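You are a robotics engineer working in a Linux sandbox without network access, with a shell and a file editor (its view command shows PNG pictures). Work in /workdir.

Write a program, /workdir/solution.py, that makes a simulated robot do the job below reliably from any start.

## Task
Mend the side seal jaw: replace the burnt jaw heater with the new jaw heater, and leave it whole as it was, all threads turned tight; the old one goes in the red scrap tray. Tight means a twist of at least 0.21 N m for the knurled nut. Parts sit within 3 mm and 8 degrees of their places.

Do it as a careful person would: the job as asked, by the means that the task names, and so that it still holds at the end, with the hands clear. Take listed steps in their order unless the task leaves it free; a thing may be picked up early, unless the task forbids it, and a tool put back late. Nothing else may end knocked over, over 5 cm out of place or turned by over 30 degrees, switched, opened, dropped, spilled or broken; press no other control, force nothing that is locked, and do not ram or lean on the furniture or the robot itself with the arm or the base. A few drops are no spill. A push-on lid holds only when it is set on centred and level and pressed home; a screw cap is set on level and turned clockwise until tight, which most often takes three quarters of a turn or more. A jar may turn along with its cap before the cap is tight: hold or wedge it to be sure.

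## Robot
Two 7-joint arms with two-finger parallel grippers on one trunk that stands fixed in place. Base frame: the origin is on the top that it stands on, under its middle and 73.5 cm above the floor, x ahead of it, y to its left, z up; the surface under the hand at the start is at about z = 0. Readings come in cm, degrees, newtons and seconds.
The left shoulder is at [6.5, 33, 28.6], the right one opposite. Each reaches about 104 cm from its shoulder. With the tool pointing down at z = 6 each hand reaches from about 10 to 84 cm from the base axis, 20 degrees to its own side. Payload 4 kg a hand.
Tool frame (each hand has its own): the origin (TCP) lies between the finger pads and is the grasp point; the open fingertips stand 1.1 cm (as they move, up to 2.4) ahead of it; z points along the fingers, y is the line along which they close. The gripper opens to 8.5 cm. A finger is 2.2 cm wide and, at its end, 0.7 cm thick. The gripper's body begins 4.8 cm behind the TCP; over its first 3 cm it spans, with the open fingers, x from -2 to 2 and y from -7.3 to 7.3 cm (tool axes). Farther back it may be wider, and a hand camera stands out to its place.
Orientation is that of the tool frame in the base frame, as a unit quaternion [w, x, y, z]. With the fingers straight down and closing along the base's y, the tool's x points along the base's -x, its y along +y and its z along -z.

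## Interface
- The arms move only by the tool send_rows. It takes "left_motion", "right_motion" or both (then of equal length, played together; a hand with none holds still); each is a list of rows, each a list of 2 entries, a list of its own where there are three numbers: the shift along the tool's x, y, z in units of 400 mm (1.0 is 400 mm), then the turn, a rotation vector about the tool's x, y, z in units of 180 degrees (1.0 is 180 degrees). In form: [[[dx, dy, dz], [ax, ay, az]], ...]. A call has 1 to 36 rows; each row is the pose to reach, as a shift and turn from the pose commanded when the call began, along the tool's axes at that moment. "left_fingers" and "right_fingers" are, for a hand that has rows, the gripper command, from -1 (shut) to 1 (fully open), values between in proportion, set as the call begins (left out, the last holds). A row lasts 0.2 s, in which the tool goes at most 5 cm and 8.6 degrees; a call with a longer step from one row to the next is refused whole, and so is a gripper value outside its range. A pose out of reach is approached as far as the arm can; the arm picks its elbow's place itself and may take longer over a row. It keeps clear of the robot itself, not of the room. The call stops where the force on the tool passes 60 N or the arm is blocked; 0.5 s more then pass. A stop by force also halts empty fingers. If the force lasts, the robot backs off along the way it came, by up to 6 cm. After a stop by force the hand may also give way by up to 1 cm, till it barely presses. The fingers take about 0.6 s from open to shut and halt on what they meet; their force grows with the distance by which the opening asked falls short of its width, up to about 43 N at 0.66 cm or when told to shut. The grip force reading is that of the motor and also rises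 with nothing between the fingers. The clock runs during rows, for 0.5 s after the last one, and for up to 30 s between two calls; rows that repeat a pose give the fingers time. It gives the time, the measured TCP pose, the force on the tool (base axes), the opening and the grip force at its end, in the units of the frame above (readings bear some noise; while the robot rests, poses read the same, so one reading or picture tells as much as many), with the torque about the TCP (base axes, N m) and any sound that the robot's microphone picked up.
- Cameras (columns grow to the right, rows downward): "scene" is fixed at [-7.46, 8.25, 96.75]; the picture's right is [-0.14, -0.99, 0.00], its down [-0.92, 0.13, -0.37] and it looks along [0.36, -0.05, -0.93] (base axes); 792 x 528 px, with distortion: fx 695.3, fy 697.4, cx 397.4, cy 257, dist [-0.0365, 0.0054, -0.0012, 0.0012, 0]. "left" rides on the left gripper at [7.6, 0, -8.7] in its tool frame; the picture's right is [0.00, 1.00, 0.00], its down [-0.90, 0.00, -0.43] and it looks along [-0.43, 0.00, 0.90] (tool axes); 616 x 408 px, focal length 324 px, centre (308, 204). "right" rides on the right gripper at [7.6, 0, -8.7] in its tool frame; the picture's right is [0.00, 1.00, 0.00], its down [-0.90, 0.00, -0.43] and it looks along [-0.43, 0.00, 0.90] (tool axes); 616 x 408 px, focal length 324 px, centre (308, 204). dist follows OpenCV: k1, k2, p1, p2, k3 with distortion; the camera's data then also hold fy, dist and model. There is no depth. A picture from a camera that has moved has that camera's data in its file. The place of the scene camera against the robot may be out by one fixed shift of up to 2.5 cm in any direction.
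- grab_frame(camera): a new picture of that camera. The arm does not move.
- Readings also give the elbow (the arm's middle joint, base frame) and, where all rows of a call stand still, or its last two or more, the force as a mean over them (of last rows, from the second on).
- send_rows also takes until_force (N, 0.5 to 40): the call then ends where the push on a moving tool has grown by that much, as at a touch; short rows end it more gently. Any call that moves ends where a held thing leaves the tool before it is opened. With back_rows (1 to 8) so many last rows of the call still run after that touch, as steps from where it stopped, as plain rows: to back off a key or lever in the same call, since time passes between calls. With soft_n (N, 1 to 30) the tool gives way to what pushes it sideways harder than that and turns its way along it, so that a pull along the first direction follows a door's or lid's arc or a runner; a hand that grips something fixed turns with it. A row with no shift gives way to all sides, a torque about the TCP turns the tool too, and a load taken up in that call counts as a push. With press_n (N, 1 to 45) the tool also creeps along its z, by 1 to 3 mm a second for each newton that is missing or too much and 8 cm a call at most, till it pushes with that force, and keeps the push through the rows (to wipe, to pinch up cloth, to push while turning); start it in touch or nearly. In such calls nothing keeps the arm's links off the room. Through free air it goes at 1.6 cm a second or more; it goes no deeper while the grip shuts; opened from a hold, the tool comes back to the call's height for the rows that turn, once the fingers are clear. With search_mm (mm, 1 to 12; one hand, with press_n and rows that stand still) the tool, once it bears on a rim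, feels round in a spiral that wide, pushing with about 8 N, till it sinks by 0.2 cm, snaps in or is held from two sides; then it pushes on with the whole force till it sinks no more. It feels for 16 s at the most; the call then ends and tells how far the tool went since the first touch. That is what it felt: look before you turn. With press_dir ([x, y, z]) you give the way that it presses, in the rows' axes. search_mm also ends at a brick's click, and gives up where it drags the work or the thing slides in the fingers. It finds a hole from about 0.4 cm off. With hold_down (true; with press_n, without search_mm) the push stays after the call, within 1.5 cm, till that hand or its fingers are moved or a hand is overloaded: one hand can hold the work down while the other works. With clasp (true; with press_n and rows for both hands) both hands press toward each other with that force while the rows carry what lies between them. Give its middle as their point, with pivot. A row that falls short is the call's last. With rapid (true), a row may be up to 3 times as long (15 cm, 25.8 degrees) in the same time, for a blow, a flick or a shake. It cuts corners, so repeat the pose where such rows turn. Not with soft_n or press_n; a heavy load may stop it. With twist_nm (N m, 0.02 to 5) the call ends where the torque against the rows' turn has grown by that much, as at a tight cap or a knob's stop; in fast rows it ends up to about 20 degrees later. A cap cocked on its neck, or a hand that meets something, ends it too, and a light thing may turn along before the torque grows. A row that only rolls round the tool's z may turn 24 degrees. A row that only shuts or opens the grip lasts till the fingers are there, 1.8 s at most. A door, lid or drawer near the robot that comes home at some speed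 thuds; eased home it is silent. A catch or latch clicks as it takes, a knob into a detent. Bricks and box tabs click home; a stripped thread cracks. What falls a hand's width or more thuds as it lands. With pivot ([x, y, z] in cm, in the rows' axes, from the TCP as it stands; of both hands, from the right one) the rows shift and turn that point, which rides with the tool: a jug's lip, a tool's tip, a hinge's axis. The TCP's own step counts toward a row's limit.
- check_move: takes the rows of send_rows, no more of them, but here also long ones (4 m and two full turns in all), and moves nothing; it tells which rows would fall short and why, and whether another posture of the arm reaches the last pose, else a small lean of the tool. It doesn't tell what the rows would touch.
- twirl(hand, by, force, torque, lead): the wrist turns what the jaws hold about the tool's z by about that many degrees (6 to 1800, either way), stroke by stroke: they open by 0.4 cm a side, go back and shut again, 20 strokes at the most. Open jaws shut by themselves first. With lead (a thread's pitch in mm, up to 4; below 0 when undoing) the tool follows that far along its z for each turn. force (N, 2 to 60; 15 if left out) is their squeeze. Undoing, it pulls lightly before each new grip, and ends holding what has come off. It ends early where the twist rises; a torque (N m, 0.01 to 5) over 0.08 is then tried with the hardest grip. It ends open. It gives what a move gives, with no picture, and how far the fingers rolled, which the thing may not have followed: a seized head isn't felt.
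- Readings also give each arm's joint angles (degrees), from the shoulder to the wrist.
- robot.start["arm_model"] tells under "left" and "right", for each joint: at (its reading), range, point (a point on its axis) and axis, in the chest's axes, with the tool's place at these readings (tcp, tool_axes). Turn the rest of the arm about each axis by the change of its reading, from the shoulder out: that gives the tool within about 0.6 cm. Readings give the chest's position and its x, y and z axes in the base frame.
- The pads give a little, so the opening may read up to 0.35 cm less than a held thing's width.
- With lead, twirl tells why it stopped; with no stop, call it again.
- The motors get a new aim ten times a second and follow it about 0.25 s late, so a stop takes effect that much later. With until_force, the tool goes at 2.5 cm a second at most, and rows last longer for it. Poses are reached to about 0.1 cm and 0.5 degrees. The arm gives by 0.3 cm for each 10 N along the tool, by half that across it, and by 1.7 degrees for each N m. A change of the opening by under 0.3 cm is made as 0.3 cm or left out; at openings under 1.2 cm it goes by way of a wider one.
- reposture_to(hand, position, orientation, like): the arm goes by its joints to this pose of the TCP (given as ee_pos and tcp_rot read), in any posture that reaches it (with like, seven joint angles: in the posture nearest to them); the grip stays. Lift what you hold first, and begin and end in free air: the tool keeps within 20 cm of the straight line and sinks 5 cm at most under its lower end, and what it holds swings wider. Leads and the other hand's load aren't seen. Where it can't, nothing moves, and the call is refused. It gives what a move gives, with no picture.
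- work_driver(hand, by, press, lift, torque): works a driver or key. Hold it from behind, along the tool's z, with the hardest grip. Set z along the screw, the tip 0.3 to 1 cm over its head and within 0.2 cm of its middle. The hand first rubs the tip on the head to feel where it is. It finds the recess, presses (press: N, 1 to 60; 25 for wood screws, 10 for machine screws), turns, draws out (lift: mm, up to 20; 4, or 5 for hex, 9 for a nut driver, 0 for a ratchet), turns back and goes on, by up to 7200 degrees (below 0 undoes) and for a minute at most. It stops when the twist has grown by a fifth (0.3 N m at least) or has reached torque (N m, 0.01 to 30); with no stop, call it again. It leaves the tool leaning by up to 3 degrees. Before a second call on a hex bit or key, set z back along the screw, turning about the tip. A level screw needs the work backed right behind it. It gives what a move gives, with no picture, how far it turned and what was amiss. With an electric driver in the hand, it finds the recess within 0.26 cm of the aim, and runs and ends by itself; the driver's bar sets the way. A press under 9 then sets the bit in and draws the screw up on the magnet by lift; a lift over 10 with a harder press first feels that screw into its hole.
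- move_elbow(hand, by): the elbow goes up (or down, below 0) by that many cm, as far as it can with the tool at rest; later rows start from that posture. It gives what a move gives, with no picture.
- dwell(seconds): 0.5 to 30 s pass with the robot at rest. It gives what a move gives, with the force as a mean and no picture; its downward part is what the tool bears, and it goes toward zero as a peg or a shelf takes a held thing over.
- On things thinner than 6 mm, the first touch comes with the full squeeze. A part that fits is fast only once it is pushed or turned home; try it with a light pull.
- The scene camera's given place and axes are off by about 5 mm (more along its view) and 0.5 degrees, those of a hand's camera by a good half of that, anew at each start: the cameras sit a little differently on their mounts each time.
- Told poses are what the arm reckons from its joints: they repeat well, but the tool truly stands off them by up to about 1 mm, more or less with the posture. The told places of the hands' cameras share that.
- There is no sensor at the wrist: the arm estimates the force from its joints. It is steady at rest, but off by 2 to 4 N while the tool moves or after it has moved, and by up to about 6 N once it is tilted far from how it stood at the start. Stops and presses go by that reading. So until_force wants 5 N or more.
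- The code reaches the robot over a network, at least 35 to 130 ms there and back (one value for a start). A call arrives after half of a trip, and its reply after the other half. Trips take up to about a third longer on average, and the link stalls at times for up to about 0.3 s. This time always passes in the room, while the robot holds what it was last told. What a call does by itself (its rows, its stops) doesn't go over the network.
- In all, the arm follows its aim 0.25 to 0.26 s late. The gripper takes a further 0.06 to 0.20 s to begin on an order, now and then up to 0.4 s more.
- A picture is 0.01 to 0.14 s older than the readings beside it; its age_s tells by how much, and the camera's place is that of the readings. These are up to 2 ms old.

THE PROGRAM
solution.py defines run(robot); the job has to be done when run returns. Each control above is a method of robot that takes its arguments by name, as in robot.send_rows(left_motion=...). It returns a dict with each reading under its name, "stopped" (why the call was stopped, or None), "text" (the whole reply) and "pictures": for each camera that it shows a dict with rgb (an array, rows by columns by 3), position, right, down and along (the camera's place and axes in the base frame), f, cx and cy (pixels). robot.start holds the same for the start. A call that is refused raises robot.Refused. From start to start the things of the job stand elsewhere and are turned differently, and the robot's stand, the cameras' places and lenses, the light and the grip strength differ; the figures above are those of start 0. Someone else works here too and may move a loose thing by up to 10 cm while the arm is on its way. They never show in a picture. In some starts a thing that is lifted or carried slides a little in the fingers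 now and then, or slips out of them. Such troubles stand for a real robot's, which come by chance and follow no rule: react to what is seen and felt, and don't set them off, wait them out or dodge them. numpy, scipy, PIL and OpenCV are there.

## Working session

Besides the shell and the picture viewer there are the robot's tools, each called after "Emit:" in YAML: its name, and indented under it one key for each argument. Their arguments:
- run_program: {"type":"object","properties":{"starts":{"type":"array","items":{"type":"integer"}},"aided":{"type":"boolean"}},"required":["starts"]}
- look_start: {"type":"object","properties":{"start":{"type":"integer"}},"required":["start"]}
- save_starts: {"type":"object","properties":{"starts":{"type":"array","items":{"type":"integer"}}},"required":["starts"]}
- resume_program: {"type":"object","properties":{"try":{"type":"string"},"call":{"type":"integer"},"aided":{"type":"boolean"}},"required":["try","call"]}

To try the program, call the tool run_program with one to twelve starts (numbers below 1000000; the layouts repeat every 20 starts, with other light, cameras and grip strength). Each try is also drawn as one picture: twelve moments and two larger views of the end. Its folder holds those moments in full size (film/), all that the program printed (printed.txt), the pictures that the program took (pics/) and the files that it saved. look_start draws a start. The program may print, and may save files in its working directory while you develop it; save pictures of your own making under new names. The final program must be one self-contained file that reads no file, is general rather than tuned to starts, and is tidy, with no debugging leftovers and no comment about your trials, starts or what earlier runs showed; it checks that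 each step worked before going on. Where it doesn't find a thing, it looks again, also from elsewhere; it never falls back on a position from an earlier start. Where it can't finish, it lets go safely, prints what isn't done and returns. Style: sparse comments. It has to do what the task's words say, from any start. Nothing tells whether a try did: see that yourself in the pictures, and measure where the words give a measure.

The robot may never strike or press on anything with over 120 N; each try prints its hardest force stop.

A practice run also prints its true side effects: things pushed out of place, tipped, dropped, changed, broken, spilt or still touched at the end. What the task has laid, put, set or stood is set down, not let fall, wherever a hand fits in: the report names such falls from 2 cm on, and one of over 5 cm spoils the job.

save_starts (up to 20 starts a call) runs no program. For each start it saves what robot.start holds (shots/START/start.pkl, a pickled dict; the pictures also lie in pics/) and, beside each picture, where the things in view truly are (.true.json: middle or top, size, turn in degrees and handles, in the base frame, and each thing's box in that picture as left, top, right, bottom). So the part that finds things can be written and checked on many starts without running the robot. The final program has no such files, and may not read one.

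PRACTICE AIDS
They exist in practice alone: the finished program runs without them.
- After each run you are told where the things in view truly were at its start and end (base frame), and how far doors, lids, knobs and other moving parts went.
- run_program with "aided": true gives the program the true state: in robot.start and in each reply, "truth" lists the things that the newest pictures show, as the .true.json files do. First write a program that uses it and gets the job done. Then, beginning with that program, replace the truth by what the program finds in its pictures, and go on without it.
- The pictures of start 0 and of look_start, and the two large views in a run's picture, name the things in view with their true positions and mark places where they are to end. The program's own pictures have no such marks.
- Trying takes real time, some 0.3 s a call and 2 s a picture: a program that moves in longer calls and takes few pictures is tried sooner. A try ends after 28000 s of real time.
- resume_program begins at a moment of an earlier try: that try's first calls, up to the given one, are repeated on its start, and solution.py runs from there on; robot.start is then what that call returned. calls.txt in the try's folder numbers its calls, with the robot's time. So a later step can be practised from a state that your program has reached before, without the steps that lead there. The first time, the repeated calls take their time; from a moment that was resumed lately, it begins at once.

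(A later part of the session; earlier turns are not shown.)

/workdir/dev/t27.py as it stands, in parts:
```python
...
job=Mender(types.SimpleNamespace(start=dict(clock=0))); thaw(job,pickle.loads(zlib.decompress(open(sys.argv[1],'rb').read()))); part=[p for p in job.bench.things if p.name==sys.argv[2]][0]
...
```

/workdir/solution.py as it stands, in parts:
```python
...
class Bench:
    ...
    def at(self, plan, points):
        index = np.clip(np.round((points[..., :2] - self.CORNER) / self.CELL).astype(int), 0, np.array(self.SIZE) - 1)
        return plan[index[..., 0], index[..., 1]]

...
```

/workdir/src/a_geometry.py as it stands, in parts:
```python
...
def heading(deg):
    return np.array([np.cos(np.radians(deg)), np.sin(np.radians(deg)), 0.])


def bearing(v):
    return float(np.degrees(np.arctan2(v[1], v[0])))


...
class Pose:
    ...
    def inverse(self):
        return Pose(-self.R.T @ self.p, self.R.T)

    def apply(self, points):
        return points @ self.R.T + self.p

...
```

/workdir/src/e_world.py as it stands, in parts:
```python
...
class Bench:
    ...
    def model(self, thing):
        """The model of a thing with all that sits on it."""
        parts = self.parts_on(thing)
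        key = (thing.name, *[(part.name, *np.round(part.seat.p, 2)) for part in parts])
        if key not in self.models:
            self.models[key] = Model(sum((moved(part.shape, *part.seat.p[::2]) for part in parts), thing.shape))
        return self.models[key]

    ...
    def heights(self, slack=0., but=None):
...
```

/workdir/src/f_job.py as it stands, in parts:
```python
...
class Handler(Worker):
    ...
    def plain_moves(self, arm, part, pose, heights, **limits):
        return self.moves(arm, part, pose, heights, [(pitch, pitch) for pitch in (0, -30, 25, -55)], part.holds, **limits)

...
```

```bash
cd /workdir && cat > dev/t28.py <<'EOF'
exec(open('/workdir/dev/t27.py').read().split('print(np.round')[0])
pose, points = part.pose, part.pose.apply(job.bench.model(part).points)
ground, near, roomy = (job.bench.heights(s, part) for s in (0, 0.5, 1))
for t in job.bench.things: print(t.name, np.round(job.jaw.pose.inverse().apply(t.pose.p),1))
for angle in range(180,361,15):
    out=[]
    for length in (3,4,5,6,8,10,12):
        path = [d * heading(bearing(part.jaw.pose.R[:, 0]) + angle) for d in np.arange(length + 1)]; end = Pose(pose.p + path[-1], pose.R)
        free=max(job.bench.at(ground, points + shift).max() for shift in path[2:]) <= points[:, 2].min() + 0.4
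        g=[any(next(job.plain_moves(arm, part, end, h, cramped=c), None) for arm in job.arms) for h,c in ((roomy,False),(near,False),(near,True))]
        out.append(('F' if free else '-')+''.join('g' if x else '.' for x in g))
    print(angle,*out)
EOF
python3 dev/t28.py runs/016_start9/state_285.pkl "terminal bar"
```

```text
jaw [0. 0. 0.]
heater holder [ -3.2 -40.4  -0. ]
scrap tray [-13.5 -26.1  -0. ]
first nut [13.9  0.4  0.8]
second nut [-6.6 -9.6  0.8]
heat guard [  5.5 -12.5   1.4]
terminal bar [-1.3 -6.3  1.4]
burnt heater [-12.7 -26.2   1.2]
sound heater [-2.1 -0.   7.2]
new heater [2.1 0.  7.2]
180 -..g -..g -.gg -ggg -ggg -ggg -ggg
195 F... -..g -..g -ggg -ggg -ggg -ggg
210 -... -..g -..g -.gg -..g -..g -.gg
225 -... -... -..g -..g -ggg -..g -..g
240 -... -..g -.gg -.gg -..g -.gg -..g
255 -... -.gg -.gg -.gg -ggg -.gg -.gg
270 -... -..g -..g -..g -ggg -..g -ggg
285 -... -.gg -ggg -.gg -.gg -..g -.gg
300 -... -... -..g -..g -... -... -...
315 F... -... -..g -... -... -... -...
330 F... F... F... -... -... -... -..g
345 F..g F..g F... F... F... F... -.gg
360 -... -... -..g -..g -ggg -ggg -ggg
```

```bash
cd /workdir && ls && wc -l src/*.py && cat build.py
```

```text
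build.py
dev
old
pics
runs
shots
solution.py
src
start0
  105 src/a_geometry.py
  133 src/b_shapes.py
  222 src/c_vision.py
  127 src/d_robot.py
  140 src/e_world.py
  470 src/f_job.py
  262 src/g_mend.py
   85 src/z_debug.py
 1544 total
"""build.py final | dev [state.pkl] [extra.py] [NAME=value ...]"""
import sys, glob, base64, re
src = ''.join(open(f).read() for f in sorted(glob.glob('/workdir/src/[a-y]_*.py')))
if sys.argv[1] == 'final':
    src = ''.join(l for l in src.splitlines(True) if not l.rstrip().endswith('#dbg'))
else:
    src += open('/workdir/src/z_debug.py').read()
    for a in sys.argv[2:]:
        if a.endswith('.pkl'): src += f"RESUME = '{base64.b64encode(open(a, 'rb').read()).decode()}'\nRESUME_CALL = {re.findall(r'state_([0-9]+)', a)[0]}\n"
        elif a.endswith('.py'): src += open(a).read()
        else: src += a + '\n'
compile(src, 'solution.py', 'exec'); open('/workdir/solution.py', 'w').write(src); print(len(src.splitlines()), 'lines')
```

```bash
cd /workdir && cat src/f_job.py
```

```text
# ---------------------------------------------------------------- moving and looking

class Worker:
    """Moves one arm at a time over the bench and keeps track of the things on it. The first arm is the main one."""

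    def __init__(self, robot, bases, parts):
        self.link, self.bases, self.bench = Link(robot), bases, Bench(bases + parts)
        self.arms = [Arm(self.link, 'left'), Arm(self.link, 'right')]

    @property
    def held(self):
        return next(iter(self.bench.parts_on(self.arm)), None)

    def lose(self, part):
        part.seat, part.base, part.level, part.lost, part.fell = part.pose, None, False, True, True

    def check(self, stop, expected=False):
        """Raises if what was held has gone, or if the move was stopped when it should not have been."""
        part = self.held
        if part and ('left the tool' in (stop or '') or self.arm.gap < 0.8):
            self.lose(part)
            raise Failed(f'the {part.name} slipped out of the fingers')
        if stop and not expected:
            raise Failed(stop)
        return stop

    def moving_points(self, gap=None):
        points = hand_points(max(self.arm.gap, gap or 0))
        return np.vstack([points, self.held.seat.apply(self.bench.model(self.held).points[::3])]) if self.held else points

    def travel(self, goal, gap=None):
        """Goes to a pose in free air, no higher than the things on the way require."""
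        arm, gap = self.arm, None if self.held else gap
        if apart(goal.p, arm.pose.p) > 0.8 or arm.pose.angle_to(goal) > 5:
            if arm.wound_up:
                self.unwind()
            start, route, points, heights = arm.pose, arm.route(goal), self.moving_points(gap), np.maximum(self.bench.heights(2.5), 1.5)
            z = maximum_filter1d([self.bench.lowest(heights, points, pose) + 2 for pose in route], 3)
            z = np.maximum(z, min(start.p[2], goal.p[2]) if self.held else [pose.p[2] for pose in route])
            z = np.minimum(np.maximum.accumulate(z), np.maximum.accumulate(z[::-1])[::-1])
            route = [Pose(at_height(pose.p, height), pose.R) for pose, height in zip(route, z)]
            if z[0] > start.p[2] + 0.3:
                self.check(arm.follow([start.raised(z[0] - start.p[2])], 1.2 if self.held else 2.5))
            self.check(arm.follow(route[1:] + [goal] * bool(z[-1] <= goal.p[2]), gap=gap))
        for tolerance in (0.12, 0.2, 0.4):
            opened = gap is None or abs(arm.gap - gap) < 0.35
            if np.linalg.norm(arm.pose.p - goal.p) < tolerance and arm.pose.angle_to(goal) < 5 * tolerance and opened:
                break
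            self.check(arm.follow([arm.pose] * (not opened) + [goal], 2, gap))
        if np.linalg.norm(arm.pose.p - goal.p) > 0.6:
            raise Failed('the arm fell short')

    def unwind(self):
        """Brings the arm back to its plain posture, high over the bench."""
        arm = self.arm
        self.check(arm.follow([arm.pose.raised(max(0, 38 - arm.pose.p[2]))], 1.5))
        arm.repose(self.viewpoint(at_height(arm.pose.p, 40), [arm.easy_yaw(arm.pose.p)]))
        self.check(None)

    def touch(self, goal, step=0.2, force=6):
        """Goes on slowly; tells whether something was met on the way."""
        return bool(self.check(self.arm.follow([goal], step, until_force=force), expected=True))

    def stand_by(self):
        p = at_height(self.arm.shoulder + 34 * heading(self.arm.sign * 40), 36)
        self.travel(down(p, self.arm.easy_yaw(p)))

    def use(self, arm):
        if arm is not self.arm and not self.held:
            self.stand_by()
            self.arm = arm
            if not arm.used:
                arm.used = True
                self.calibrate()

    def look(self, pressing=False):
        """Takes a picture, and notes where a held part now sits in the fingers."""
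        view, part = self.arm.view(), self.held
        if part:
            self.measure_hold(part, view.despite(self.bench.known()), not pressing)
            view.hide(part.shape, part.pose)
        self.bench.absorb(view)
        return view

    def measure_hold(self, part, view, may_swing):
        tool, model = self.arm.pose, self.bench.model(part)
        slid = [Pose(part.seat.p + z * UP, part.seat.R) for z in (0, -0.4, 0.4, 0.8, 1.2)]
        pose, score = best_fit(model, [tool * grip for grip in slid], [view], (0.1, 0.05, 0.5, 0.01, 0.01, 0.01), axes=tool.R)
        if may_swing and view.support(model, pose) < 0.7:
            swung = [tool * Pose(R=turn('y', a)) * grip for a in (0, 7, -7, 15, -15) for grip in slid[::2]]
            other, better = best_fit(model, swung, [view], (0.4, 0.05, 0.5, 0.01, 5, 0.01), axes=tool.R)
            if better > max(score + 0.08, 0.4):
                pose, score = other, better
        note('hold', part, pose, score, view, model)  #dbg
        if view.support(model, pose) > 0.3:
            grip = tool.inverse() * pose
            part.seat = Pose(grip.p * [1, 0, 1], grip.R)

    def viewpoint(self, p, yaws):
        """A pose within reach at or near p, clear of everything below."""
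        heights, points, p, options = self.bench.heights(1.5), self.moving_points(8.5), kept_off(p, 0, 13), []
        inward = heading(bearing(self.arm.shoulder - p)) * np.sign(apart(p, self.arm.shoulder) - 42)
        for back, (rank, yaw) in itertools.product((0, 3, 6, 10, 15, 22, 30, 40), enumerate(yaws)):
            tool = down(kept_off(p + back * inward, 0, 13), yaw)
            rise = max(0, self.bench.lowest(heights, points, tool) + 1.5 - p[2])
            tool = tool.raised(rise)
            options.append((back + rise + 2 * rank + 20 * max(0, 1.5 - self.arm.margin(tool)), tool))
        return min(options, key=lambda option: option[0])[1]

    def look_at(self, thing):
        pose, easy = thing.pose, self.arm.easy_yaw(thing.pose.p)
        axis = pose.R[:, 2 if thing.round else 0]
        if abs(axis[2]) > 0.7:
            yaws = easy + np.array([0, 45, -45, 90, -90, 135, -135])
        else:
            yaws = easy + wrap(bearing(axis) - easy, 180) + np.array([0, 0, 180])
        p = at_height(pose.p, 2 * pose.p[2] + 8 if isinstance(thing, Part) else 20)
        if self.held:
            p += 5 * heading(yaws[0] + 90) + 3 * UP
        self.travel(self.viewpoint(p, yaws), 5.5)
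        return self.look()

    def look_round(self, p, swings=(-100, 0, 100)):
        """Pictures of what lies under p from several sides."""
        views, easy = [], self.arm.easy_yaw(p)
        for swing in swings[::1 if wrap(yaw_pitch(self.arm.pose)[0] - self.arm.easy_yaw(self.arm.pose.p)) < 0 else -1]:
            self.travel(self.viewpoint(p, [easy + swing]), 8.5)
            views.append(self.look())
        return views

    def calibrate(self):
        """Finds how the camera sits on the hand from pictures of a known thing."""
        arm = self.arm
        thing = max(self.bases, key=lambda base: min(arm.ease(at_height(base.pose.p, 21)), 2))
        model, views = self.bench.model(thing), self.look_round(at_height(thing.pose.p, 29), [0])
        if not self.sight(thing, views[0]):
            self.locate(thing)
        views += self.look_round(at_height(thing.pose.p, 21), (-70, 0, 70))
        for x, y in itertools.product((0, 0.5, -0.5), repeat=2):
            for view in views:
                view.camera = view.told
            pose = fit(model, thing.seat.nudged([x, y, 0, 0, 0, 0]), views, ON_TABLE, (10, 8, 6, 4, 3, 2, 2), mount_freedom=(0.4,) * 3 + (0.5,) * 3)
            note('calibrate', thing, pose, min(rating(model, pose, [view]) for view in views), views[-1], model)  #dbg
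            if min(rating(model, pose, [view]) for view in views) > 0.55:
                thing.seat, arm.mount = pose, views[0].told.inverse() * views[0].camera
                return
        raise Failed(f'the pictures of the {thing.name} do not agree')

    def guesses(self, thing, views, centre, radius, step, any_side=False):
        """Rough poses for a thing around a centre, turned by up to a quarter turn from how it last lay."""
        places, found = self.bench.places(thing, centre, radius, step), []
        for R in [turn('z', bearing(thing.seat.R[:, 0])) @ rest for rest in thing.rests] if any_side else [thing.seat.R]:
            yaws = np.zeros(1) if thing.round and abs(R[2, 2]) > 0.9 else np.arange(-90, 90, 7.5)
            found += sweep(self.bench.model(thing), thing.resting(R), views, places, yaws, step)
        seats = [base.pose * seat for base, seat in thing.seats()] if any_side else []
        return found + [pose for pose in seats if apart(pose.p, centre) < radius]

    def sight(self, thing, view):
        """Finds a thing that lies level near where it was; tells whether it did."""
        model, views = self.bench.model(thing), [view.despite(self.bench.known(thing))]
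        pose, score = best_fit(model, [thing.seat * flat([0, 0, 0], yaw) for yaw in thing.turns], views, ON_TABLE)
        if score < 0.68 or apart(pose.p, thing.seat.p) > 0.6:
            pose, score = best_fit(model, [pose] + self.guesses(thing, views, thing.seat.p, 13, 0.5), views, ON_TABLE, 1.2)
        note('sight', thing, pose, score, views[0], model)  #dbg
        if score > 0.48:
            thing.seat = pose
        return score > 0.48

    def examine(self, part):
        """Finds from three sides how a part lies after a fall; tells whether it did."""
        model, known = self.bench.model(part), self.bench.known(part)
        views = [view.despite(known) for view in self.look_round(part.seat.p + 12 * UP)]
        pose, score = best_fit(model, [part.seat] + self.guesses(part, views, part.seat.p, 4, 0.3, True), views, ON_TABLE, 0.6)
        note('examine', part, pose, score, views[-1], model)  #dbg
        for base, seat in part.seats():
            if score > 0.4 and np.linalg.norm((base.pose * seat).p - pose.p) < 0.4 and pose.R[2, 2] > 0.9:
                part.base, part.seat, part.level, part.lost = base, seat, True, False
                return True
        leaning, better = leaning_fit(model, pose, views)
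        note('leaning', part, leaning, better, views[-1], model)  #dbg
        level = better < score + 0.1
        if not level:
            pose, score = leaning, better
        seen = sorted(view.evidence(model, pose)[0] for view in views)[-2]
        note(f'seen {seen:.0f} {self.bench.fits_in(part, pose)}', part, pose, score)  #dbg
        if score * ramp(seen, 0, 18) < (0.42 if level else 0.55) or not self.bench.fits_in(part, pose):
            return False
        part.seat, part.level, part.lost = pose, level, False
        return True

    def shows(self, part, view):
        """Whether a picture from close by shows the part where it should be; corrects the place a little."""
        whole = part.base or part
        model, view = self.bench.model(whole), view.despite(self.bench.known(whole))
        pose, score = best_fit(model, [whole.seat], [view], (0.3, 0.3, 0.001, 0.01, 0.01, 1.5), 0.5 * (whole is part))
        support = view.support(model, pose, self.bench.prisms_of(part))
        note(f'shows {part.name} {support:.2f}', whole, pose, score, view, model)  #dbg
        if support < 0.35 or apart(pose.p, whole.seat.p) > 0.9:
            return False
        whole.seat = pose
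        return True

    def locate(self, base):
        """Looks at the jaw, the holder or the tray till it stands where it was expected; returns the last picture."""
        for _ in range(4):
            before, view = base.seat, self.look_at(base)
            if not self.sight(base, view):
                self.search(base)
            elif apart(base.seat.p, before.p) < 1.5 and base.seat.angle_to(before) < 15:
                return view
        raise Failed(f'the {base.name} does not stay put')

    def find(self, part):
        """Makes sure where a part is."""
        if part.base is None and not part.lost:
            before = part.seat
            unmoved = part.level and self.sight(part, self.look_at(part)) and apart(part.seat.p, before.p) < 1
            if not unmoved and not self.examine(part):
                part.seat, part.lost = before, True
        if part.lost:
            self.search(part)
        if part.base is not None:
            self.locate(part.base)

    def use_for(self, p):
        self.use(max(self.arms, key=lambda arm: min(arm.ease(p), 1 + (arm is self.arms[0]))))

    def search(self, thing):
        """Looks for a thing around its last place, then all over the bench."""
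        last, model, tried = thing.seat, self.bench.model(thing), []
        spots = [at_height(base.pose.p, 26) for base in self.bases] + [p for arm in self.arms for p in arm.stations()]
        spots = [at_height(last.p, 24)] + sorted((p for p in spots if apart(p, last.p) > 8), key=lambda p: apart(p, last.p))
        for index, p in enumerate(spots):
            with contextlib.suppress(Failed):
                self.use_for(p)
                thing.seat = last
                views = [view.despite(self.bench.known(thing)) for view in self.look_round(p)]
                found = [best_fit(model, [guess], views, ON_TABLE) for guess in self.guesses(thing, views, p, 35, 0.5, True)]
                looks = 0
                for pose, score in sorted(found, key=lambda entry: -entry[1]):
                    worth = score > (0.22 if apart(pose.p, last.p) < 12 else 0.4 if index < 4 else 0.3)
                    if not worth or looks == 2 or any(apart(pose.p, other) < 2.5 for other in tried):
                        continue
                    note('candidate', thing, pose, score, views[-1], model)  #dbg
                    tried.append(pose.p)
                    self.use_for(pose.p + 8 * UP)
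                    thing.seat, looks = pose, looks + 1
                    if self.examine(thing) if isinstance(thing, Part) else self.sight(thing, self.look_at(thing)):
                        return
        thing.seat = last
        raise Failed(f'the {thing.name} is nowhere to be seen')


# ---------------------------------------------------------------- handling

class Handler(Worker):
    """Takes parts, turns them over and puts them down. A move is a tool pose, an opening and the pitch to let go with."""

    def width(self, part, grip):
        q = grip.apply(self.bench.model(part).points)
        q = q[(np.abs(q[:, 0]) < 1.1) & (np.abs(q[:, 2] - 0.5) < 1.85)]
        return float(np.ptp(q[:, 1])) if len(q) else 0.

    def bottom(self, part, pose):
        return float(pose.apply(self.bench.model(part).points)[:, 2].min())

    def grasps(self, arm, part, pose, pitch, holds, offsets):
        """Tool poses that close across the part's axis, the easiest first."""
        axis, easy = pose.R[:, part.axis], arm.easy_yaw(pose.p)
        if part.round and abs(axis[2]) > 0.97:
            yaws = easy + np.array(sorted(range(-150, 151, 15), key=abs))
        else:
            along = axis if part.round or abs(axis[2]) < 0.7 else pose.R[:, 2]
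            yaws = easy + wrap(bearing(along) - easy, 180) + np.array([0, 180])
        floor, tips = self.bottom(part, pose) + 0.2, hand_points(2)
        for hold, offset, yaw in itertools.product(holds, offsets, yaws):
            tool = down(pose.p + hold * axis, yaw, pitch).nudged([offset, 0, 0.5 * abs(np.sin(np.radians(pitch))) - 1.75, 0, 0, 0])
            yield tool.raised(max(0, floor - tool.apply(tips)[:, 2].min()))

    def workable(self, arm, tool, gap, heights, margin):
        return (min(arm.margin(tool), arm.margin(tool.raised(8)) + 0.5) > margin
                and self.bench.lowest(heights, hand_points(gap), tool) < tool.p[2] + 0.02)

    def moves(self, arm, part, pose, heights, pitches, holds, margin=0.7, cramped=True):
        """Workable moves, if need be off centre or shallow; a change of pitch has to help the part upright."""
        for lift, (pitch, release) in itertools.product((0, 0.5, 1) if cramped else [0], pitches):
            for tool in self.grasps(arm, part, pose, pitch, holds, (0, 0.4, -0.4, 0.7, -0.7) if cramped else [0]):
                after = down(tool.p, yaw_pitch(tool)[0], release) * tool.inverse() * pose
                if pitch != release and (part.turns_needed(after) >= part.turns_needed(pose) or after.p[2] > tool.p[2]):
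                    continue
                width, tool = self.width(part, tool.inverse() * pose), tool.raised(lift)
                if width < 1 or lift and self.width(part, tool.raised(0.7).inverse() * pose) < width - 0.1:
                    continue
                for gap in (width + 2.2, width + 1.2):
                    if gap < 8.5 and self.workable(arm, tool, gap, heights, margin):
                        yield tool, gap, release
                        break

    def onward_moves(self, arm, part, pose, heights, **limits):
        """The moves that come next: the usual ones for an upright part, else those that turn it over."""
        if part.turns_needed(pose) == 0:
            return self.moves(arm, part, pose, heights, [(0, 0)], part.holds[:1], **limits)
        holds = part.holds[:1] if part.round else part.holds[1:]
        return self.moves(arm, part, pose, heights, [(-55, 35), (35, -55), (-62, 28), (28, -62)], holds, **limits)

    def plain_moves(self, arm, part, pose, heights, **limits):
        return self.moves(arm, part, pose, heights, [(pitch, pitch) for pitch in (0, -30, 25, -55)], part.holds, **limits)

    def choose(self, part, moves):
        """The first move, or a later one if the part has been missed before."""
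        moves = list(itertools.islice(moves, part.tries // 2 + 1))
        return moves[-1] if moves else None

    def approach(self, part, tool, gap):
        """Brings the open fingers round a part and makes sure that it is there; on every other try the grip alone tells."""
        part.tries += 1
        self.travel(tool.raised(3.5), gap)
        if self.touch(tool, 0.5, 10):
            part.level = part.base is not None
            raise Failed(f'the fingers met something above the {part.name}')
        before = part.pose.p
        if not self.shows(part, self.look()) and part.tries % 2:
            raise Failed(f'the {part.name} is not between the fingers')
        tool = Pose(tool.p + part.pose.p - before, tool.R)
        if np.linalg.norm(tool.p - self.arm.pose.p) > 0.15:
            self.check(self.arm.follow([tool]))

    def close_on(self, part):
        """Grips a part, which the fingers turn square to themselves."""
        opening, grips = self.arm.gap, []
        self.arm.fingers(0)
        loose = self.arm.pose.inverse() * part.pose
        for across in sorted((loose.R[:, k] for k in range(3) if k != part.axis), key=lambda v: -abs(v[1])):
            square = Rot.align_vectors([[0, np.sign(across[1]) or 1, 0]], [across])[0].as_matrix()
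            grips += [Pose(loose.p * [1, 0, 1], square @ loose.R)] * bool(abs(across[1]) > 0.35 or not grips)
        for grip in grips:
            if abs(self.arm.gap - self.width(part, grip) + 0.05) < 0.45 < self.arm.gap:
                part.base, part.seat, part.tries = self.arm, grip, 0
                return
        self.arm.fingers(max(opening, self.arm.gap + 1))
        self.check(self.arm.follow([self.arm.pose.raised(4)], 1.2))
        self.lose(part)
        raise Failed(f'the fingers did not close on the {part.name}')

    def let_go(self, part, base=None, seat=None):
        self.arm.fingers(self.arm.gap + (1.1 if base and part.round else 1.8))
        part.base, part.seat, part.fell = base, seat or part.pose, False

    def free_spot(self, part, pitch):
        """A tool pose nearby that sets the held part on bare table, where the main arm can go on with it."""
        arm, main, start, room = self.arm, self.arms[0], self.arm.pose, self.bench.room()
        points, yaw = self.bench.model(part).points[::4], yaw_pitch(start)[0]
        bottom = self.bottom(part, down([0, 0, 0], 0, pitch) * part.seat)
        spots = disc(start.p, 70, 1.5)
        spots = spots[(self.bench.at(room, spots) > 3) & np.all([np.abs(apart(spots, a.shoulder) - 45) < 20 for a in (arm, main)], 0)]
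        spots = spots[np.argsort(apart(spots, start.p))][:700]
        for clear, margin in ((3, 2.5), (1.5, 1)):
            heights = self.bench.heights(margin)
            for spot, swing in itertools.product(spots, (0, 30, -30, 60, -60, 90, -90, 120, -120, 150, -150, 180)):
                tool = down(at_height(spot, -bottom), yaw + swing, pitch)
                tool.p[:2] -= (tool.R @ part.seat.p)[:2]
                pose = tool * part.seat
                if (self.bench.at(room, pose.apply(points)).min() > clear and self.workable(arm, tool.raised(1), arm.gap + 2, heights, margin)
                        and next(self.onward_moves(main, part, pose, heights, margin=margin, cramped=False), None)):
                    return tool
        raise Failed(f'there is no room for the {part.name}')

    def put_down(self, part, pitch=None):
        """Sets the held part on the table, with the pitch nearest to the given one that has its axis level or upright."""
        def squared(pitch):
            return pitch + wrap(bearing(part.seat.R[::-2, part.axis]) - pitch, 90)
        pitch = squared(yaw_pitch(self.arm.pose)[1] if pitch is None else pitch)
        tool = self.free_spot(part, pitch)
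        self.travel(tool.raised(3))
        self.look()
        tool = down(tool.p, yaw_pitch(tool)[0], squared(pitch))
        tool = tool.raised(-self.bottom(part, tool * part.seat))
        if tool.angle_to(self.arm.pose) > 2:
            self.check(self.arm.follow([tool.raised(2.5)]))
        if not self.touch(tool.raised(-0.9)) or self.bottom(part, part.pose) > 1.2:
            self.bench.bare[apart(self.bench.cells, part.pose.p) < 4] = 0
            raise Failed(f'the {part.name} did not meet the table')
        self.let_go(part)
        part.level = abs(pitch) < 20 and part.seat.R[2, 2] > 0.99
        if part.level:
            part.seat = flat(at_height(part.seat.p, part.resting(np.eye(3)).p[2]), bearing(part.seat.R[:, 0]))

    def improve(self, part, turn_over=True):
        """One move toward upright, in the open and within the main arm's reach for a part that lies awkwardly."""
        for slack, arm in itertools.product((0.5, 0), self.arms):
            heights = self.bench.heights(slack, part)
            moves = self.plain_moves(arm, part, part.pose, heights)
            if turn_over and part.level and part.turns_needed(part.pose):
                moves = itertools.chain(self.onward_moves(arm, part, part.pose, heights), moves)
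            move = self.choose(part, moves)
            if move:
                self.use(arm)
                self.approach(part, *move[:2])
                self.close_on(part)
                return self.put_down(part, move[2])
        part.level = False
        self.drag(part)

    def drags(self, part):
        """Arms, tool poses and shifts that draw a part over free ground to where it can be gripped."""
        pose, points = part.pose, part.pose.apply(self.bench.model(part).points)
        ground, near, roomy = (self.bench.heights(slack, part) for slack in (0, 0.5, 1))
        for length, angle in itertools.product((3, 5, 8, 12), range(0, 360, 30)):
            path = [d * heading(bearing(part.jaw.pose.R[:, 0]) + angle) for d in np.arange(length + 1)]
            end = Pose(pose.p + path[-1], pose.R)
            if max(self.bench.at(ground, points + shift).max() for shift in path[2:]) > points[:, 2].min() + 0.4:
                continue
            if not any(next(self.plain_moves(arm, part, end, roomy, cramped=False), None) for arm in self.arms):
                continue
            for arm, pitch, swing in itertools.product(self.arms, (0, -20, 20), sorted(range(-150, 151, 15), key=abs)):
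                tool = down(pose.p, arm.easy_yaw(pose.p) + swing, pitch).nudged([0, 0, -finger_reach(0), 0, 0, 0]).raised(0.6)
                if all(self.workable(arm, Pose(tool.p + shift, tool.R), 0, near, 0.7) for shift in path):
                    yield arm, tool, path[-1]
                    break

    def drag(self, part):
        """Draws a part that the fingers cannot get round into the open, with the fingertips on its top."""
        move = self.choose(part, self.drags(part))
        if not move:
            raise Failed(f'the fingers cannot get at the {part.name}')
        arm, tool, shift = move
        part.tries += 1
        self.use(arm)
        self.travel(tool.raised(6), 0)
        self.touch(tool.raised(-1.8), 0.3)
        self.check(arm.follow([Pose(arm.pose.p + shift, tool.R)], 0.4, press_n=7, press_dir=(-arm.pose.R[2]).tolist()), expected=True)
        self.check(arm.follow([arm.pose.raised(4)], 1))
        part.seat = Pose(part.seat.p + shift * 0.8, part.seat.R)

    def seating_pose(self, part, yaw):
        """The tool pose that has the held part in its berth on the jaw; for a round part the yaw is free."""
        pose, grip = part.jaw.pose * part.berth, part.seat.inverse()
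        return pose * flat([0, 0, 0], (yaw - yaw_pitch(pose * grip)[0]) * part.round) * grip

    def hover(self, base, where):
        """Takes the held part to a pose that depends on where a thing stands, and makes sure that it still stands there."""
        for _ in range(3):
            self.travel(where())
            before = base.seat
            if not self.sight(base, self.look()):
                self.locate(base)
            elif apart(base.seat.p, before.p) < 0.6:
                return
        raise Failed(f'the {base.name} does not stay put')

    def insert(self, part, yaw):
        """Lowers the held part into its berth, feeling for the way in."""
        def above():
            return part.pose.p[2] - part.berth.p[2]
        for _ in range(3):
            self.hover(part.jaw, lambda: self.seating_pose(part, yaw()).raised(part.entry + 2))
            self.travel(self.seating_pose(part, yaw()).raised(part.entry + 1))
            for feel in (False, True):
                if feel and above() > 0:
                    self.check(self.arm.send([STILL] * 5, press_n=8, search_mm=5, press_dir=(-self.arm.pose.R[2]).tolist()), expected=True)
                met = self.touch(self.arm.pose.raised(-max(above(), 0) - 0.7))
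                self.look(pressing=True)
                note(f'insert {feel} {met} {above():.2f}', part, part.pose)  #dbg
                if met and abs(above()) < 0.35:
                    return self.let_go(part, part.jaw, part.berth)
            self.check(self.arm.follow([self.arm.pose.raised(max(0, part.entry + 2 - above()))], 1))
        raise Failed(f'the {part.name} does not go in')
```

```bash
cd /workdir && cat src/g_mend.py
```

```text
# ---------------------------------------------------------------- the job

class Mender(Handler):
    def __init__(self, robot):
        upright, over, sides = np.eye(3), turn('x', 180), (turn('x', 90), turn('x', -90))
        lying = (upright, turn('y', 90), turn('y', -90))
        self.jaw, self.holder, self.tray = Thing('jaw', JAW, JAW_SOLID), Thing('heater holder', HOLDER), Thing('scrap tray', TRAY, TRAY_WALLS)
        self.nuts = [Nut(f'{which} nut', NUT, 2, (0,), (upright, over, *sides), self.jaw, Pose([x, 0, 13.7]), 0.9)
                     for which, x in (('first', STUD), ('second', -STUD))]
        self.guard = Part('heat guard', GUARD, 0, (0, 3.5, -3.5), (upright, over, *sides), self.jaw, Pose([0, 0, 11.5]), 1.8)
        self.bar = Part('terminal bar', BAR, 0, (0, 3.5, -3.5), (upright, *sides), self.jaw, Pose([0, 0, 11.8]), 3.4)
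        self.burnt, self.sound, self.new = (Part(name, heater_shape('steel', 'white'), 2, (2.65, 0, -2.5), lying, self.jaw, Pose([x, 0, 7.2]), 6.1)
                                            for name, x in (('burnt heater', BORE), ('sound heater', -BORE), ('new heater', 0)))
        self.new.base, self.new.seat = self.holder, Pose([SOCKETS[0], 0, 5])
        self.new.other_seats, self.holder.turns = [(self.holder, Pose([x, 0, 5])) for x in SOCKETS], (0, 180)
        super().__init__(robot, [self.jaw, self.holder, self.tray], [*self.nuts, self.guard, self.bar, self.burnt, self.sound, self.new])

    def overview(self):
        """Pictures of the bench from high up, by both hands."""
        waiting = [(self.arms[1], (45, -18, 38)), (self.arms[0], (42, 20, 38))] * 2
        while waiting:
            arm, p = waiting.pop(0)
            try:
                arm.follow([arm.pose.raised(max(0, 37 - arm.pose.p[2]))], gap=8.5)
                arm.repose(down(p, 180))
            except Failed:
                continue
            waiting = [entry for entry in waiting if entry[0] is not arm]
            yield arm.view()
        for arm in self.arms:
            for p, swing in itertools.product(arm.stations(), (0, 110, -110)):
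                arm.follow(arm.route(down(p, arm.easy_yaw(p) + swing))[1:])
                yield arm.view()

    def survey(self):
        views, scores = [], dict.fromkeys(self.bases, 0.)
        for view in self.overview():
            views.append(view)
            for thing in scores:
                model = self.bench.model(thing)
                guesses = sweep(model, Pose(), [view], disc([40, 0], 55, 0.8), np.arange(0, 360 if thing is self.holder else 180, 10.), 0.8)
                pose, score = best_fit(model, guesses, [view], ON_TABLE, 1.2)
                note('survey', thing, pose, score, view, model)  #dbg
                if score > scores[thing]:
                    thing.seat, scores[thing] = pose, score
            if len(views) > 1 and min(scores.values()) > (0.66 if len(views) < 8 else 0.55):
                break
        if min(scores.values()) < 0.5:
            raise GiveUp(f'the {min(scores, key=scores.get).name} is nowhere to be seen')
        for view in views:
            self.bench.absorb(view)
        spots = [self.jaw.pose.apply(np.array([s * x, 0, z])) for s in (1, -1) for x, z in ((STUD, 15), (STUD, 22), (BORE, 11.6))]
        self.arms.sort(key=lambda arm: -min(3, *map(arm.ease, spots)))
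        self.arm = self.arms[1]
        self.stand_by()
        self.arm.used = True

    def along_jaw(self):
        easy = self.arm.easy_yaw(self.jaw.pose.p)
        return easy + wrap(bearing(self.jaw.pose.R[:, 0]) - easy, 180)

    def wound_back(self, nut, deg):
        """The yaw from which the wrist can roll a stroke either way."""
        return self.arm.easy_yaw((self.jaw.pose * nut.home).p) + deg / 2

    def final_moves(self, part):
        """The moves by which the main arm takes a part off the jaw, or from elsewhere to where it belongs."""
        main, heights = self.arms[0], self.bench.heights(0.5, part)
        if part.base is self.jaw:
            nut = part in self.nuts
            tool = down(part.pose.p + (part.holds[0] + 1.75) * UP, self.wound_back(part, -150) if nut else self.along_jaw())
            return [(tool, self.width(part, tool.inverse() * part.pose) + (1.1 if nut else 2))]
        if part is self.burnt:
            return self.plain_moves(main, part, part.pose, heights)
        if part.turns_needed(part.pose) or not part.level:
            return []
        moves = self.onward_moves(main, part, part.pose, heights * (part.base is None))
        carry = self.jaw.pose * part.home * part.pose.inverse()
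        return moves if part.round else sorted(moves, key=lambda move: -min(main.margin(carry * move[0]), 2))

    def take(self, part):
        """Gets a part into the main hand, after putting it right if it lies awkwardly."""
        if self.held is part and self.arm is self.arms[0] and (part is self.burnt or part.seat.R[2, 2] < -0.95):
            return
        if self.held:
            self.put_down(self.held)
        for _ in range(6):
            self.find(part)
            if part.base is self.jaw:
                self.use(self.arms[0])
            move = self.choose(part, self.final_moves(part))
            if move:
                self.use(self.arms[0])
                self.approach(part, *move[:2])
                return self.unscrew(part) if part in self.nuts and part.base is self.jaw else self.close_on(part)
            self.improve(part, part is not self.burnt)
        raise Failed(f'the {part.name} stays awkward')

    def stroke(self, nut, deg, grip):
        way = int(np.sign(deg))
        self.check(self.arm.roll(deg, way * nut.THREAD / nut.STROKES, grip))
        nut.engaged += way
        nut.seat = nut.berth
        self.check(self.arm.roll(-deg, gap=3.8))

    def unscrew(self, nut):
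        for _ in range(5):
            while nut.engaged > 0:
                self.stroke(nut, -150, 2.1)
            self.check(self.arm.roll(-75, gap=2.1))
            self.close_on(nut)
            gripping = self.arm.pose
            if not self.touch(gripping.raised(1), 0.25, 8):
                return
            self.arm.follow([gripping])
            self.let_go(nut, self.jaw, nut.berth)
            self.check(self.arm.roll(75))
            nut.engaged = 2
        raise Failed(f'the {nut.name} does not come off')

    def take_off(self, part):
        for _ in range(4):
            if part.base is not None:
                self.take(part)
                self.put_down(part)
            self.find(part)
            if part.base is None and part.pose.p[2] < 6:
                return self.use(self.arms[0])
            if part.base is None:
                self.improve(part)
        raise Failed(f'the {part.name} is not out of the way')

    def tell_heaters_apart(self):
        view = self.locate(self.jaw)
        ring = corners(rod(1.1, 3.64, 3.64)[0])
        light = [np.median(sample(view.light, view.pixels(part.pose.apply(ring))[None])) for part in (self.burnt, self.sound)]
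        note(f'heads {light}', self.jaw, self.jaw.pose)  #dbg
        if min(light) > 0.75 * max(light):
            raise Failed('the heaters look alike')
        if light[0] > light[1]:
            self.burnt.home, self.sound.home = self.sound.home, self.burnt.home
        self.burnt.seat, self.sound.seat, self.new.home = self.burnt.home, self.sound.home, self.burnt.home
        self.burnt.shape = heater_shape('dark', 'dark')
        self.bench.models.clear()

    def in_tray(self, part):
        return part.base is None and (np.abs(self.tray.pose.inverse().apply(part.pose.p)) < [7.5, 5, 3.5]).all()

    def tray_pose(self, part):
        """The tool pose that brings the held heater lowest into the tray, with its tip toward one end."""
        options, heights, points = [], self.bench.heights(0.5), self.moving_points(3.4)
        for yaw, pitch in itertools.product(bearing(self.tray.pose.R[:, 0]) + np.array([0, 180]), (0, -30, 30, -45)):
            tool = down([0, 0, 0], yaw, pitch)
            tip, axis = (tool * part.seat).apply(-4.3 * UP), (tool * part.seat).R[:, 2]
            tool.p = self.tray.pose.p - tip - 3.8 * heading(bearing(axis))
            tool.p[2] = self.bench.lowest(heights, points, tool)
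            if axis[2] < 0.9:
                options.append(((tool * part.seat).p[2] + 10 * max(0, 1.5 - self.arm.margin(tool)), tool))
        return min(options, key=lambda option: option[0])[1]

    def scrap(self, part):
        for _ in range(4):
            if part.base is None:
                self.find(part)
            if self.in_tray(part) and not (part.fell and part.tries < 3 and self.choose(part, self.final_moves(part))):
                return self.use(self.arms[0])
            self.take(part)
            self.hover(self.tray, lambda: self.viewpoint(self.tray.pose.p + 18 * UP, [yaw_pitch(self.tray_pose(part))[0]]))
            tool = self.tray_pose(part)
            self.travel(tool.raised(2))
            self.touch(tool.raised(-0.8))
            self.let_go(part)
            rest = part.resting(turn('z', bearing(part.seat.R[:, 2])) @ turn('y', 90))
            part.seat, part.level = Pose(at_height(self.tray.pose.p, 0.4) + rest.p, rest.R), False
            self.check(self.arm.follow([self.arm.pose.raised(7)], 1.5))
        raise Failed(f'the {part.name} is not in the tray')

    def install(self, part):
        if part.lost:
            self.find(part)
        if part.base is not self.jaw or part.jammed:
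            self.take(part)
            part.jammed = False
            self.insert(part, functools.partial(self.wound_back, part, 142) if part in self.nuts else self.along_jaw)
        self.use(self.arms[0])
        if part in self.nuts:
            self.tighten(part)
        excess = self.height_on_jaw(part) - part.home.p[2]
        note(f'height {excess:.2f}', self.jaw, self.jaw.pose)  #dbg
        if abs(excess) > 0.35:
            part.seat, part.jammed = part.home.raised(excess), True
            raise Failed(f'the {part.name} is not down in its place')

    def height_on_jaw(self, part):
        """Measures how high a part sits on the jaw; takes it for lost if it is not there."""
        view, model = self.locate(self.jaw), self.bench.model(part)
        poses = [fit(model, part.pose.raised(z), [view], (0.03, 0.03, 0.5, 0.01, 0.01, 0.5), (5, 3, 2)) for z in (0, 0.6, 1.2)]
        support, height = max((view.support(model, pose), pose.p[2]) for pose in poses)
        note(f'heights {[(round(view.support(model, pose), 2), round(pose.p[2], 2)) for pose in poses]}', self.jaw, self.jaw.pose)  #dbg
        if support < 0.2:
            self.lose(part)
            raise Failed(f'the {part.name} is not on the jaw')
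        return height

    def tighten(self, nut):
        for _ in range(3):
            self.locate(self.jaw)
            self.approach(nut, down(nut.pose.p + 1.75 * UP, self.wound_back(nut, 142)), 3.8)
            while nut.engaged < nut.STROKES:
                self.stroke(nut, 142, 2.5)
            stop = self.link.call('twirl', hand=self.arm.side, by=720, force=25, torque=0.4, lead=1)['stopped'] or ''
            if 'rose' in stop or 'too hard' in stop:
                return
        nut.jammed = True
        raise Failed(f'the {nut.name} does not get tight')

    def withdraw(self):
        """Puts down what is held and lifts the hand clear."""
        self.link.max_clock, self.link.max_calls = self.link.state['clock'] + 300, self.link.calls + 100
            if self.held:
                self.put_down(self.held)
            if self.held:
                self.touch(Pose(at_height(self.arm.pose.p, 2), self.arm.pose.R), 0.5)
                self.let_go(self.held)
            self.arm.follow([self.arm.pose.raised(max(0, 33 - self.arm.pose.p[2]))], 2)

    def steps(self):
        steps = [('find the jaw, the heater holder and the tray', self.survey), ('measure the jaw', self.calibrate)]
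        steps += [(f'take off the {part.name}', functools.partial(self.take_off, part)) for part in (*self.nuts, self.guard, self.bar)]
        steps += [('pick out the burnt heater', self.tell_heaters_apart), ('scrap the burnt heater', functools.partial(self.scrap, self.burnt))]
        return steps + [(f'fit the {part.name}', functools.partial(self.install, part)) for part in (self.new, self.bar, self.guard, *self.nuts)]

    def persist(self, step):
        for _ in range(8):
            try:
                return step()
            except Failed as why:
                print(f'{why}; trying again')
                oops(self, why)  #dbg
        raise GiveUp('it fails again and again')


def run(robot):
    mender = Mender(robot)
    todo = mender.steps()
    todo = begin(mender, todo)  #dbg
    try:
        while todo:
            mark(mender, todo)  #dbg
            mender.persist(todo[0][1])
            todo.pop(0)
        print('The heater is replaced and both nuts are tight.')
    except Exception as why:
        print(f'Stopped: {why}. Not done: ' + '; '.join(name for name, _ in todo) + '.')
        oops(mender, why)  #dbg
    mender.withdraw()
```

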